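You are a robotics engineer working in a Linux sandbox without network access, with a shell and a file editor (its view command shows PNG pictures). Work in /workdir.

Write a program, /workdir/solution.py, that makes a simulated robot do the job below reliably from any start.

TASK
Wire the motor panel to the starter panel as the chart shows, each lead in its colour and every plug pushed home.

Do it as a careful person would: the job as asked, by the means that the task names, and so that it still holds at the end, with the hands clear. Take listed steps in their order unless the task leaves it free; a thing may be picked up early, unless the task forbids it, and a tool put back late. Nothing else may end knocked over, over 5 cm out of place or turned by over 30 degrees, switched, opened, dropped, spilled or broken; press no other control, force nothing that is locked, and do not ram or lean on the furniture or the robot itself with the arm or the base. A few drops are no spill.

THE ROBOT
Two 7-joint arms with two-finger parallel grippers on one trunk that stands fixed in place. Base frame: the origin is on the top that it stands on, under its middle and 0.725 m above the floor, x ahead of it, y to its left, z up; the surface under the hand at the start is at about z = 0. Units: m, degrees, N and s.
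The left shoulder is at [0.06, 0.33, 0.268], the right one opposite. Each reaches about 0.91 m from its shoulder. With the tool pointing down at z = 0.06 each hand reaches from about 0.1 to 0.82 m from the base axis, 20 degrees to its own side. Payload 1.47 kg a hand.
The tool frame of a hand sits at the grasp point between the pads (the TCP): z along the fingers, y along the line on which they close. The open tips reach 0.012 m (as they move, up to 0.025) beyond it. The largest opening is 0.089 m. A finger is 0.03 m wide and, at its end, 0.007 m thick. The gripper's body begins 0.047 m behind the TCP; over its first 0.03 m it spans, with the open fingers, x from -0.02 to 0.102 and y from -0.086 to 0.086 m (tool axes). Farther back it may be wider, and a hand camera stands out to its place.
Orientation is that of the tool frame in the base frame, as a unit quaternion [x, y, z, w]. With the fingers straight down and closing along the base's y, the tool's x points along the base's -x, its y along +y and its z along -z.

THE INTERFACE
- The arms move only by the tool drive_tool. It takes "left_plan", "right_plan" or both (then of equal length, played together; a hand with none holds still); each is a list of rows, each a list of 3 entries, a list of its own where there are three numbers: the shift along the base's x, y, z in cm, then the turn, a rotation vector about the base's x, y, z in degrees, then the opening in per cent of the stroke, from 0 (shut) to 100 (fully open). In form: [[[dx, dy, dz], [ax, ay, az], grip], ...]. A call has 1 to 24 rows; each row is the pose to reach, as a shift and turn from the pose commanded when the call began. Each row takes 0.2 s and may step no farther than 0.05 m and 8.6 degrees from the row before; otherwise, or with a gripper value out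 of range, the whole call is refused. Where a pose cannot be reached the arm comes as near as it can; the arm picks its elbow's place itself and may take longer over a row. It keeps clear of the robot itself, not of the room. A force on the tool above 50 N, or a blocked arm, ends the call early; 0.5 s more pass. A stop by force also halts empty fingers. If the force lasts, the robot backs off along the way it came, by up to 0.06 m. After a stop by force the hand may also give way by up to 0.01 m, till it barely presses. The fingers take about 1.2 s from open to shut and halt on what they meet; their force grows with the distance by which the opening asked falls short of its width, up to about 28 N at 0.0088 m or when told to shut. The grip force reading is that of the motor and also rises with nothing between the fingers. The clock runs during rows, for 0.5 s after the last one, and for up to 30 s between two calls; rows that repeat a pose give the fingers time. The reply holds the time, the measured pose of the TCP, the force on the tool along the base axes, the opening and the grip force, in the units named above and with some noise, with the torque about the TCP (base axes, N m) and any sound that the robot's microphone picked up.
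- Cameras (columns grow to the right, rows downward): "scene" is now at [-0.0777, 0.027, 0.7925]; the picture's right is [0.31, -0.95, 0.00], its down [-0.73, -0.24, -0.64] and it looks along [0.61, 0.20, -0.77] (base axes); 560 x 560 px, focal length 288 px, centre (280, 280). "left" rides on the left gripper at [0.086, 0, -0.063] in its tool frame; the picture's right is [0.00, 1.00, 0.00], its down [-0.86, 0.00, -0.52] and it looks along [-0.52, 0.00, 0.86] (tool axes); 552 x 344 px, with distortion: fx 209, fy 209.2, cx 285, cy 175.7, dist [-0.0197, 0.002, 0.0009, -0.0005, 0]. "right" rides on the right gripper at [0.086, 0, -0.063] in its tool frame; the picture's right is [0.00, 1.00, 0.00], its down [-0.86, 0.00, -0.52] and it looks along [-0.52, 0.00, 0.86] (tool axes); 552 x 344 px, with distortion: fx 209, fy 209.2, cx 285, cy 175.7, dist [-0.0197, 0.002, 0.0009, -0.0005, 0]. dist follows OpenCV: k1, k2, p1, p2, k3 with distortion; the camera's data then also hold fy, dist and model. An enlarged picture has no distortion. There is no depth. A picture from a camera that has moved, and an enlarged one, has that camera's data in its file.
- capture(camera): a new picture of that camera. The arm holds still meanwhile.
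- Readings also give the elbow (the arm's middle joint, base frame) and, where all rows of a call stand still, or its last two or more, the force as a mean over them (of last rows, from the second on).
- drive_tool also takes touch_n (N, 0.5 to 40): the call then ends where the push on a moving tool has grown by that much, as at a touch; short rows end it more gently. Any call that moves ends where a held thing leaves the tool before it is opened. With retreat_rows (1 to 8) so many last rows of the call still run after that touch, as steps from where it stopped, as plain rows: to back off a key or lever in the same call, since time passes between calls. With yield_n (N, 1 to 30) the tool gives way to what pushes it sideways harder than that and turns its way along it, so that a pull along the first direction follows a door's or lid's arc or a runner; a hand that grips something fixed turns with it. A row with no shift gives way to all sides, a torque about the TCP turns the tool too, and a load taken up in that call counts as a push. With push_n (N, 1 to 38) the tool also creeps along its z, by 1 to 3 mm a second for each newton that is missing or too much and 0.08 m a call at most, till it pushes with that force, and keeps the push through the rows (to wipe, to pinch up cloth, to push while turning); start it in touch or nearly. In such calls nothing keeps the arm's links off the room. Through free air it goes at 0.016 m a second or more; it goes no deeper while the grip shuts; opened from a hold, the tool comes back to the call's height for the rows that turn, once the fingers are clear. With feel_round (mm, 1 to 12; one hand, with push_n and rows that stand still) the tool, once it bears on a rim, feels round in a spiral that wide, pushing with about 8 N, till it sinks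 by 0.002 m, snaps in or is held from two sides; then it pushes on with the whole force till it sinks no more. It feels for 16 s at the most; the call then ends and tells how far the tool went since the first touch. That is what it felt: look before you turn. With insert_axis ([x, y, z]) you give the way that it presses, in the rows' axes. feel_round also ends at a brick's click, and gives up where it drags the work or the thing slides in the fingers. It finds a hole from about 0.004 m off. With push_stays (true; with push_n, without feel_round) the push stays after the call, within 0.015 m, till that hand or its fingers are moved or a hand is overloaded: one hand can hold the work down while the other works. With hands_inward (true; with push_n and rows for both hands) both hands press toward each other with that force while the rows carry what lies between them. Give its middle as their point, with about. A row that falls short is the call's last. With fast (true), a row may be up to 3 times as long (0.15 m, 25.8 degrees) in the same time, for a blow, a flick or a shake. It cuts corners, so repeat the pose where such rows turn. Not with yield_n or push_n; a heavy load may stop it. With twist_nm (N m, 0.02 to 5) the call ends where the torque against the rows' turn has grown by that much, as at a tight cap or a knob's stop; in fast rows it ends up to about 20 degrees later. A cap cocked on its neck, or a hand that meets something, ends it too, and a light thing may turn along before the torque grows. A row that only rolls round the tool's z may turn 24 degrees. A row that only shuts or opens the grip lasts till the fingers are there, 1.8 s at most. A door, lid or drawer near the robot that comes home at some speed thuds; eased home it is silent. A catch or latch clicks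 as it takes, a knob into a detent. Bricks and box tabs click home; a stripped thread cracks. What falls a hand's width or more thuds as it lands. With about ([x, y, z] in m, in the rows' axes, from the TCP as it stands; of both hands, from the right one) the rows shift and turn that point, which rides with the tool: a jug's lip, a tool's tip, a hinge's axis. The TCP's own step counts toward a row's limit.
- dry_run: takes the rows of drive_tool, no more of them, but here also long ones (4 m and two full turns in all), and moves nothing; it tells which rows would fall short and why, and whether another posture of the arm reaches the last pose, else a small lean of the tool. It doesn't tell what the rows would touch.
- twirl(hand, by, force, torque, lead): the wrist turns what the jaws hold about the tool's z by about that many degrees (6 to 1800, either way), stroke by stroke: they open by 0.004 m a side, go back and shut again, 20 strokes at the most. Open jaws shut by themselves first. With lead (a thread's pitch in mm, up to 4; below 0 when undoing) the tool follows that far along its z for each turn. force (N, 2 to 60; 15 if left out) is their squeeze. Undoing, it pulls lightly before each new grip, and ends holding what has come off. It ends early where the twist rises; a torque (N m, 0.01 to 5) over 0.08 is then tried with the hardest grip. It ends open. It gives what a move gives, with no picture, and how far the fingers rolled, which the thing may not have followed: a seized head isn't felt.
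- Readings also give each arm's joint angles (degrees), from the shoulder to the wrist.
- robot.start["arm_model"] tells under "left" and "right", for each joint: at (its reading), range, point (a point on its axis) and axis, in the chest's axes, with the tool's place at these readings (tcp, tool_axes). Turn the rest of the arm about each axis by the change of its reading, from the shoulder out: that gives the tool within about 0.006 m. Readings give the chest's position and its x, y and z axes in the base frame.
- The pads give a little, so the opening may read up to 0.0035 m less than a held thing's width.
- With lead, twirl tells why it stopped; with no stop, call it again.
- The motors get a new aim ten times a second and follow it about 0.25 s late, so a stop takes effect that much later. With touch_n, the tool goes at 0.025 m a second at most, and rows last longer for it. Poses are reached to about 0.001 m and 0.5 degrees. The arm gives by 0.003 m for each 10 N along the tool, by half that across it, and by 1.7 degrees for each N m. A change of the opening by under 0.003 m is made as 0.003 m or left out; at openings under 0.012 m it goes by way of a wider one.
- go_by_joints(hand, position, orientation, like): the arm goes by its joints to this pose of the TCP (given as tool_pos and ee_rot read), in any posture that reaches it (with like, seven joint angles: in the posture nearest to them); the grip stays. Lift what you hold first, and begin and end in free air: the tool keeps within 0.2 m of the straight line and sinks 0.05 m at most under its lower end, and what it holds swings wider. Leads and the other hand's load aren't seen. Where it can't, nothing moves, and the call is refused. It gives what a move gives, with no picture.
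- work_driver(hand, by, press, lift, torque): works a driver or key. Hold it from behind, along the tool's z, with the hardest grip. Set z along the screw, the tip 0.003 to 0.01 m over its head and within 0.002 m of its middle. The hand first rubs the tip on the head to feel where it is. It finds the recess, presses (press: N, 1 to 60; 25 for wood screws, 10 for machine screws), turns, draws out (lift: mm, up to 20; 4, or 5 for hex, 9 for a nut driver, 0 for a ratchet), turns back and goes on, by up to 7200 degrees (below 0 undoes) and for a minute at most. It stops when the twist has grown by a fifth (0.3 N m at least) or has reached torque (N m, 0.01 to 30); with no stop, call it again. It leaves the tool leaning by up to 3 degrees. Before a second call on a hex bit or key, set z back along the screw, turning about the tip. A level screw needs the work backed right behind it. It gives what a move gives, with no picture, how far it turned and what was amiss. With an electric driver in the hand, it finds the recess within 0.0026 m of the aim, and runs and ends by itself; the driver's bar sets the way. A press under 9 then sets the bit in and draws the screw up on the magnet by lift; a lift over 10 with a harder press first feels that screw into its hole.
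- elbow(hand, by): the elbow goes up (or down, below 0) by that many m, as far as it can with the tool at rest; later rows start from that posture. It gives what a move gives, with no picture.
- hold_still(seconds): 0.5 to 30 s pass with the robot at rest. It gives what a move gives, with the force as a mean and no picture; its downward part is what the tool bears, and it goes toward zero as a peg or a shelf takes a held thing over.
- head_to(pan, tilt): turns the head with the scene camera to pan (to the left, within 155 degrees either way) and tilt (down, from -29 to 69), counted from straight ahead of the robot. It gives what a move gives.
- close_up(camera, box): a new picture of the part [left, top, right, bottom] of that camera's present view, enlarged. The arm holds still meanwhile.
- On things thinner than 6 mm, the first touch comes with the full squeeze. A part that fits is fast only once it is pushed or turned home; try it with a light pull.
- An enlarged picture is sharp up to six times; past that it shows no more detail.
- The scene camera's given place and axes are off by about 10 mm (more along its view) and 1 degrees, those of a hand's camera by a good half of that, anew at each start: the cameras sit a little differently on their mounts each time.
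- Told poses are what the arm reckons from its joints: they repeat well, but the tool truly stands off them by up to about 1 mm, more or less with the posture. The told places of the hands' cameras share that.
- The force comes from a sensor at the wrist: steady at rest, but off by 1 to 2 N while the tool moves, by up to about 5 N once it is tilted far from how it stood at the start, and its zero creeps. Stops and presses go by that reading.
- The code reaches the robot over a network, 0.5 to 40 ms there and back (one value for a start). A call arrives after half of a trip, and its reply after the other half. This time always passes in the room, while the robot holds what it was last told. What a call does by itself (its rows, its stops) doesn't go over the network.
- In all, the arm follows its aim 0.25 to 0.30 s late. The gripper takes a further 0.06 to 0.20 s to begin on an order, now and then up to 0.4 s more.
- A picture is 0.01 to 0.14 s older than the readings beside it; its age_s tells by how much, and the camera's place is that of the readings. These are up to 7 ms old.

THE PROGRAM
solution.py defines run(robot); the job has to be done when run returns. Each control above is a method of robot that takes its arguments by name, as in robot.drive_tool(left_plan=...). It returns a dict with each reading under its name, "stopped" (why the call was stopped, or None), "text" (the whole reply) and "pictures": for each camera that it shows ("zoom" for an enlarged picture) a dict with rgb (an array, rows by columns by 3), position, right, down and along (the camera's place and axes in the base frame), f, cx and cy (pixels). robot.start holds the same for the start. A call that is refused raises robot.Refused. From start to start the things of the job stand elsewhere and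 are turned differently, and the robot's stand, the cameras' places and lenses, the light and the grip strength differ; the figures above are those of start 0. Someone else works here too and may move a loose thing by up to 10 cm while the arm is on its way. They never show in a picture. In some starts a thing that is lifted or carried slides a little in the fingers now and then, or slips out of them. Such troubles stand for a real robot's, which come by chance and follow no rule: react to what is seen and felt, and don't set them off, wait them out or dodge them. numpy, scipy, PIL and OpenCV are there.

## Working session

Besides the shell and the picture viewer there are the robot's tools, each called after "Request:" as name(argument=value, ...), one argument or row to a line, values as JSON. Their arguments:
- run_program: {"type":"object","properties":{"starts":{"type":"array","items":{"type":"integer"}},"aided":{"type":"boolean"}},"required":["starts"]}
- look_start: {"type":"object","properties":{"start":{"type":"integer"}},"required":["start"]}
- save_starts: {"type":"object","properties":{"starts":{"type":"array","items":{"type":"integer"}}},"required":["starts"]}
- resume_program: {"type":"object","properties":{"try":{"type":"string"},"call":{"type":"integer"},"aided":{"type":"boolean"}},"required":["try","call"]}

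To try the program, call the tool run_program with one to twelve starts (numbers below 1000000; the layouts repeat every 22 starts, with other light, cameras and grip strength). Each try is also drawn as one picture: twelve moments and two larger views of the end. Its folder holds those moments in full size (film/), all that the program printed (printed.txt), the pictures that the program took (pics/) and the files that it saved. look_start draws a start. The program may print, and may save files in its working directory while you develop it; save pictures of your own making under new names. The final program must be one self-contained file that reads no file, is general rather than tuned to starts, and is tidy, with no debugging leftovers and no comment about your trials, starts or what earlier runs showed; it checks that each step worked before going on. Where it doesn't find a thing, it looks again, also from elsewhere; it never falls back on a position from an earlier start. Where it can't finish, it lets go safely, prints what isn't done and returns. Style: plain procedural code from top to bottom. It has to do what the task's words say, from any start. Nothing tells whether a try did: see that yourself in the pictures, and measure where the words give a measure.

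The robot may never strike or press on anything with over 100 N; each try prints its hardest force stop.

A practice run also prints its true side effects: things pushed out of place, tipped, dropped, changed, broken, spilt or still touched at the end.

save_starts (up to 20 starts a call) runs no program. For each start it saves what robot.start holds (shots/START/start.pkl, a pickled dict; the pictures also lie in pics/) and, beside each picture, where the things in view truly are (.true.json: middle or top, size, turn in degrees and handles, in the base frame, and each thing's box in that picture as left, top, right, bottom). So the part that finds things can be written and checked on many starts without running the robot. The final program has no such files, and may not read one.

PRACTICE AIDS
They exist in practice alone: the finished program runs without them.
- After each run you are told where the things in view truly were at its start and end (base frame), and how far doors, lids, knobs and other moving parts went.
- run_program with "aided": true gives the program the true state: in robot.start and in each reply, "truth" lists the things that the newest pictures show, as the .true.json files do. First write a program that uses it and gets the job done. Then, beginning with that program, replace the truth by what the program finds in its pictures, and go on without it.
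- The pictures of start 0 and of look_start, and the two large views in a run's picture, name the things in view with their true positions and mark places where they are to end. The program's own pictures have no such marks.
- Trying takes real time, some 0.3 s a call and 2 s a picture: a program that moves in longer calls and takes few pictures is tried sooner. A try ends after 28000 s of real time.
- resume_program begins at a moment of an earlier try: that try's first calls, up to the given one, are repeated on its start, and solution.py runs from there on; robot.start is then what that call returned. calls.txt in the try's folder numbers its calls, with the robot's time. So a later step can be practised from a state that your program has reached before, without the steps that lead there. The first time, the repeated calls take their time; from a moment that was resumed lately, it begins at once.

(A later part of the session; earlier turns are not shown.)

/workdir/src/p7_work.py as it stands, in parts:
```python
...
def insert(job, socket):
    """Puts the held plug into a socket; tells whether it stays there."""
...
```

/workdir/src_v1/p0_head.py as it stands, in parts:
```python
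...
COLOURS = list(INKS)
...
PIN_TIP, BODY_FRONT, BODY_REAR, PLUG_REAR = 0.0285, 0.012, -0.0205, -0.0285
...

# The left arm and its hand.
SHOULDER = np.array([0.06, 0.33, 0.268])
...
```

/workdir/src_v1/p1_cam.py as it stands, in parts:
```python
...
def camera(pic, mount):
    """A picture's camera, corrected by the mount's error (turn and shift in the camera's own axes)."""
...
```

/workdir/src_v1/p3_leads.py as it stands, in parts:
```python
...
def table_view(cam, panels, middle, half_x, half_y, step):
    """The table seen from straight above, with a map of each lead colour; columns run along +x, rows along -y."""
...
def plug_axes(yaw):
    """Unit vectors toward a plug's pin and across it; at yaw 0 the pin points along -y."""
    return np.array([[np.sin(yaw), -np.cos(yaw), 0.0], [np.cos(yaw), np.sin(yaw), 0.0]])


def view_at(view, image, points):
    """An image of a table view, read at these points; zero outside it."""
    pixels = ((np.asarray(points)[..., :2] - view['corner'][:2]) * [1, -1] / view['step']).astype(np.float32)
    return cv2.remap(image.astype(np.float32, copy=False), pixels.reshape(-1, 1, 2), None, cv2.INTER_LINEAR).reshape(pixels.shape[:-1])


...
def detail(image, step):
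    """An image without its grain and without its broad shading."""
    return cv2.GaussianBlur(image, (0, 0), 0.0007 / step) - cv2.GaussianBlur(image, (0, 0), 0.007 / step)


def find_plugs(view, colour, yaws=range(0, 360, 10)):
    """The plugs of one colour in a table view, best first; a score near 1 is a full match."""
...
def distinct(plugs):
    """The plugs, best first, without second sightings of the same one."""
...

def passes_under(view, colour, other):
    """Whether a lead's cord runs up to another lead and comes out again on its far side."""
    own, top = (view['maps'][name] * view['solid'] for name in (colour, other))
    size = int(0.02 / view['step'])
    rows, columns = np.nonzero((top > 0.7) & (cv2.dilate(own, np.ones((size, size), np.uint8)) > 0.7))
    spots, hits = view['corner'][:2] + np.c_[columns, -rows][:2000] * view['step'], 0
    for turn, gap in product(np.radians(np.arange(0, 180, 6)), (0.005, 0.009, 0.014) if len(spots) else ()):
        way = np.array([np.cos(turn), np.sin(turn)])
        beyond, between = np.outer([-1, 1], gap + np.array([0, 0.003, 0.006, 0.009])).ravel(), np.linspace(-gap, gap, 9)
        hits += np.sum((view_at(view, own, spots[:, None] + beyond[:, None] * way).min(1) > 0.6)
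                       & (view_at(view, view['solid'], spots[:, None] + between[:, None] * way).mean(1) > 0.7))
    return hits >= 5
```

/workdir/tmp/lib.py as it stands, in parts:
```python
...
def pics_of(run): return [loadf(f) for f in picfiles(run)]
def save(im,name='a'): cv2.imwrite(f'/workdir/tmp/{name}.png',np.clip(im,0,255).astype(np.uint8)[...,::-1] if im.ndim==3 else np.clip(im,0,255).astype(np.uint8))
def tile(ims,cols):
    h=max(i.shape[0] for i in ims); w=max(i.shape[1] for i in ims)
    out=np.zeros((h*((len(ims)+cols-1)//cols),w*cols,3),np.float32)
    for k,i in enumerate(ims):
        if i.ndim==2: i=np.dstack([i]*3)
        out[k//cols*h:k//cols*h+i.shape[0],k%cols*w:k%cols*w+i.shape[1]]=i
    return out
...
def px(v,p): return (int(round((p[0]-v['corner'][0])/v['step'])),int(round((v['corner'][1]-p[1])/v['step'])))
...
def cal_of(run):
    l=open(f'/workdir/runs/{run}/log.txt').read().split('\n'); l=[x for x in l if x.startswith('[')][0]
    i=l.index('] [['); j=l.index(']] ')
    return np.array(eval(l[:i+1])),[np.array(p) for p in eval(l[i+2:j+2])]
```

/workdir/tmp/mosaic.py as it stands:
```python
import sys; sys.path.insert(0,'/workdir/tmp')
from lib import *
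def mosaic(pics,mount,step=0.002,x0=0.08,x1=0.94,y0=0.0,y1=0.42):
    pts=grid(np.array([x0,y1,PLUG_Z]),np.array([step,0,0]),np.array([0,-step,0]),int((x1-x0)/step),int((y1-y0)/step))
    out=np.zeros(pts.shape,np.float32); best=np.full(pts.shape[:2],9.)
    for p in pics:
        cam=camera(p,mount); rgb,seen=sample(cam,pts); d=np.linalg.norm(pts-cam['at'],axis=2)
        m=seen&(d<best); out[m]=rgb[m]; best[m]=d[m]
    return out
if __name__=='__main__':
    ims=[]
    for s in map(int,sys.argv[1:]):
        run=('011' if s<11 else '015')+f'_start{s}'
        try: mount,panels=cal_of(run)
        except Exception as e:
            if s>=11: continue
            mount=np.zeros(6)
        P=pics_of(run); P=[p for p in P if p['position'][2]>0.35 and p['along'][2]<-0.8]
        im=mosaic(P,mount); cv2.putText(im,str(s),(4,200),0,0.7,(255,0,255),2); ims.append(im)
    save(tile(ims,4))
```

View /workdir/tmp/a.png

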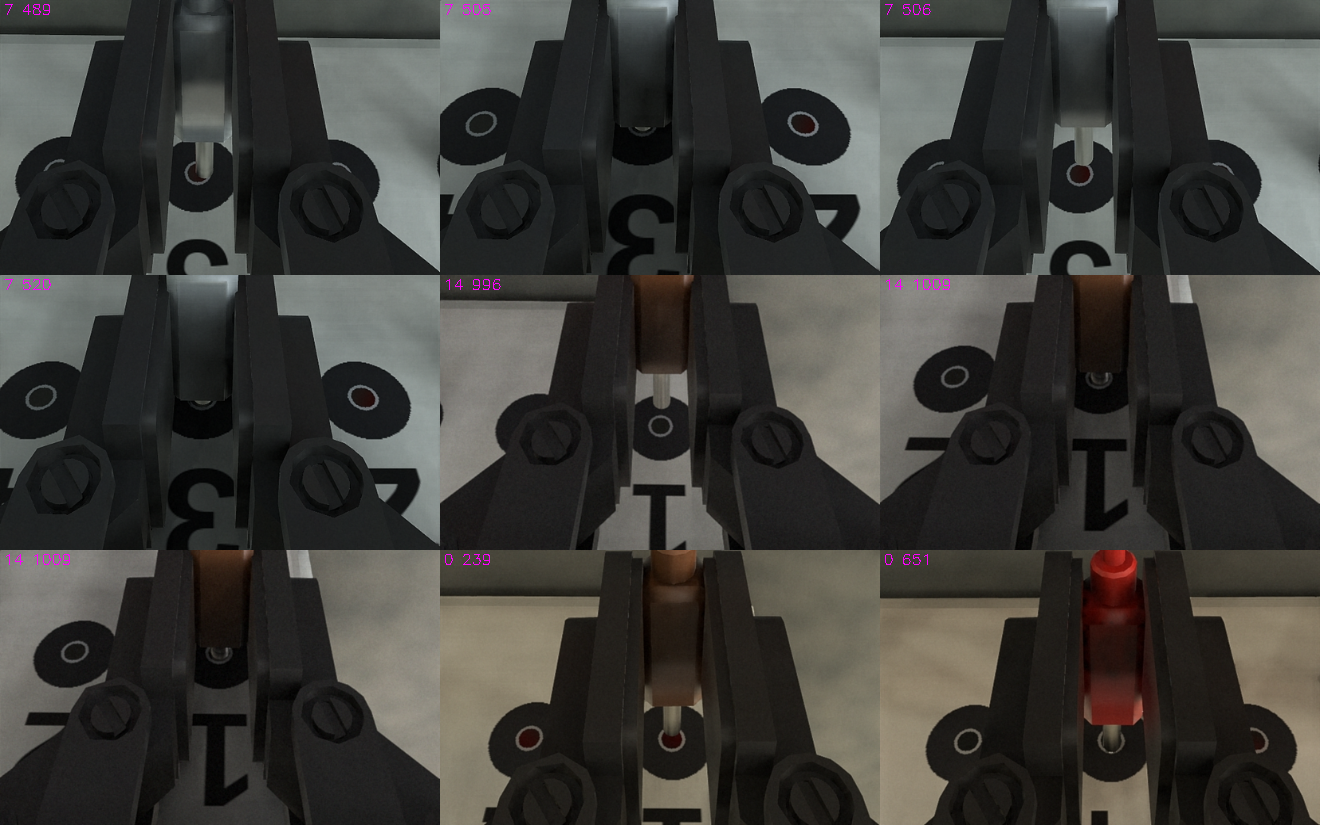

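```bash
cd /workdir; python - <<'E'
s=open('src/p3_leads.py').read()
i=s.index('def passes_under')
s=s[:i]+'''def views_at(views, images, points):
    """Images of several table views, each point read in the nearest view that shows it."""
    nearness = [view_at(view, view['seen'], points) / np.linalg.norm(points - view['from'], axis=-1) for view in views]
    return np.choose(np.argmax(nearness, 0), [view_at(view, image, points) for view, image in zip(views, images)])


def follow_cord(views, plug):
    """Points along a plug's cord to a little beyond its middle, the cord's heading at each, and how clearly it shows there."""
    ridges = [np.minimum(detail(view['maps'][plug['colour']], view['step']), 0.6) / 0.6 for view in views]
    turns = np.radians([-24, -15, -8, -3, 0, 3, 8, 15, 24])
    paths = np.array([[plug['at'] + PLUG_REAR * plug_axes(plug['yaw'])[0]]])
    headings, merit = np.array([[plug['yaw'] + np.pi / 2]]), np.zeros(1)
    for _ in range(HALF_CORD + 7):
        heading = (headings[:, -1:] + turns).ravel()
        parent = np.arange(len(heading)) // len(turns)
        step = CORD_STEP * np.c_[np.cos(heading), np.sin(heading), 0 * heading]
        ahead = paths[parent, -1] + step
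        merit = (merit[:, None] - 2 * turns ** 2).ravel() + views_at(views, ridges, np.array([ahead, ahead - step / 2])).mean(0)
        order = np.argsort(-merit)
        cells = np.round(np.c_[ahead[:, :2] / 0.0015, heading / 0.1])[order]
        kept = order[np.sort(np.unique(cells, axis=0, return_index=True)[1])[:200]]
        paths = np.concatenate([paths[parent[kept]], ahead[kept, None]], 1)
        headings, merit = np.c_[headings[parent[kept]], heading[kept]], merit[kept]
    return {'cord': paths[0], 'headings': headings[0], 'shows': np.clip(views_at(views, ridges, paths[0]), 0, 1)}


def lies_under(views, plug, other):
    """Whether the cord of another lead's plug runs over this plug's cord."""
    own, top = (ndimage.zoom(each['cord'][:HALF_CORD + 2], (4, 1), order=1) for each in (plug, other))
    crossing = own[np.linalg.norm(own[:, None] - top, axis=2).min(1) < 0.002]
    if len(crossing) == 0:
        return False
    below, above = (views_at(views, [view['maps'][each['colour']] for view in views], crossing) for each in (plug, other))
    return bool(np.any(above - below > 0.4))
'''
open('src/p3_leads.py','w').write(s)
s=open('src/p0_head.py').read()
s=s.replace("# The left arm and","# A cord is followed in steps; so many of them lead from a plug to its middle.\nCORD_STEP, HALF_CORD = 0.0075, 25\n\n# The left arm and")
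open('src/p0_head.py','w').write(s)
E
cat > tmp/t21.py <<'E'
import sys,time; sys.path.insert(0,'/workdir/tmp')
from mosaic import *
import pickle
ims=[]
for s in map(int,sys.argv[1:]):
    run=f'015_start{s}'
    mount,panels=cal_of(run)
    P=pics_of(run)[-2:]; views=[]
    for p in P:
        cam=camera(p,mount); views.append(table_view(cam,panels,(cam['at'][0]+(0.05 if cam['at'][0]>.5 else 0),0.235),0.27,0.245,0.0012))
    plugs=[]; t0=time.time()
    for c in COLOURS: plugs+=distinct([q for v in views for q in find_plugs(v,c)])[:2]
    t1=time.time()
    for p in plugs: p.update(follow_cord(views,p))
    t2=time.time()
    im=mosaic(P,mount,0.0016,0.08,0.94,0.03,0.48); V={'corner':np.array([0.08,0.48]),'step':0.0016}
    out=[]
    for p in plugs:
        for k,q in enumerate(p['cord'][:HALF_CORD+1]): cv2.circle(im,px(V,q),2 if k==HALF_CORD else 0,(255,0,255) if k==HALF_CORD else (0,255,255),-1)
        u={o['colour'] for o in plugs if o['colour']!=p['colour'] and lies_under(views,p,o)}
        out.append('%s %.2f/%.2f%s'%(p['colour'][:3],p['score'],p['shows'][:HALF_CORD].mean(),''.join(' <'+x for x in u)))
    gaps=[round(1000*np.linalg.norm(plugs[i]['cord'][HALF_CORD]-plugs[i+1]['cord'][HALF_CORD])) for i in range(len(plugs)-1) if plugs[i]['colour']==plugs[i+1]['colour']]
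    print(s,'%.1f %.1f'%(t1-t0,t2-t1),gaps,'; '.join(o for o in out if '<' in o or float(o[4:8])<0.78 or float(o[9:13])<0.7))
    cv2.putText(im,str(s),(4,270),0,0.7,(255,0,255),2); ims.append(im)
save(tile(ims,3))
E
python tmp/t21.py 11 12 13 15 16 18 19 20 21
```

```text
11 6.1 2.9 [1, 1, 6, 2, 44, 9, 3] bla 0.75/1.00; red 0.91/0.94 <blue; yel 0.74/0.99; yel 0.61/0.99; blu 0.93/0.91 <red; gre 0.88/0.97 <brown
12 7.3 3.2 [6, 1, 6, 2, 5, 38, 2] bro 0.58/0.97; gre 0.85/0.84 <yellow; gre 0.85/0.92 <yellow; blu 0.72/0.93
13 6.9 2.6 [1, 1, 9, 1, 65, 5, 4] red 0.89/0.96 <black; yel 0.67/1.00; yel 0.65/1.00
15 5.8 3.3 [1, 2, 7, 3, 11, 4, 3] bla 0.77/1.00; gre 0.88/0.93 <green; gre 0.86/0.87 <green; red 0.93/0.95 <blue; yel 0.69/0.88; blu 0.94/0.95 <red
16 4.8 2.4 [1, 2, 5, 1, 61, 5, 5] bro 0.76/1.00; gre 0.83/0.87 <green; yel 0.61/1.00; yel 0.59/1.00; gre 0.93/0.92 <grey
18 4.7 2.8 [1, 0, 5, 2, 67, 7, 3] bro 0.76/1.00; bla 0.61/0.99; yel 0.58/1.00; yel 0.57/1.00; gre 0.95/0.99 <grey; gre 0.94/1.00 <grey
19 5.0 3.1 [3, 2, 5, 2, 14, 7, 3] bla 0.81/0.91 <red; bla 0.65/0.95; red 0.87/0.96 <blue; blu 0.94/0.88 <red
20 6.4 3.3 [2, 3, 402, 3, 64, 18, 1] gre 0.83/0.12; yel 0.65/1.00; yel 0.60/1.00
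21 5.4 1.9 [3, 2, 401, 1, 2, 8, 3] gre 0.86/0.12
```

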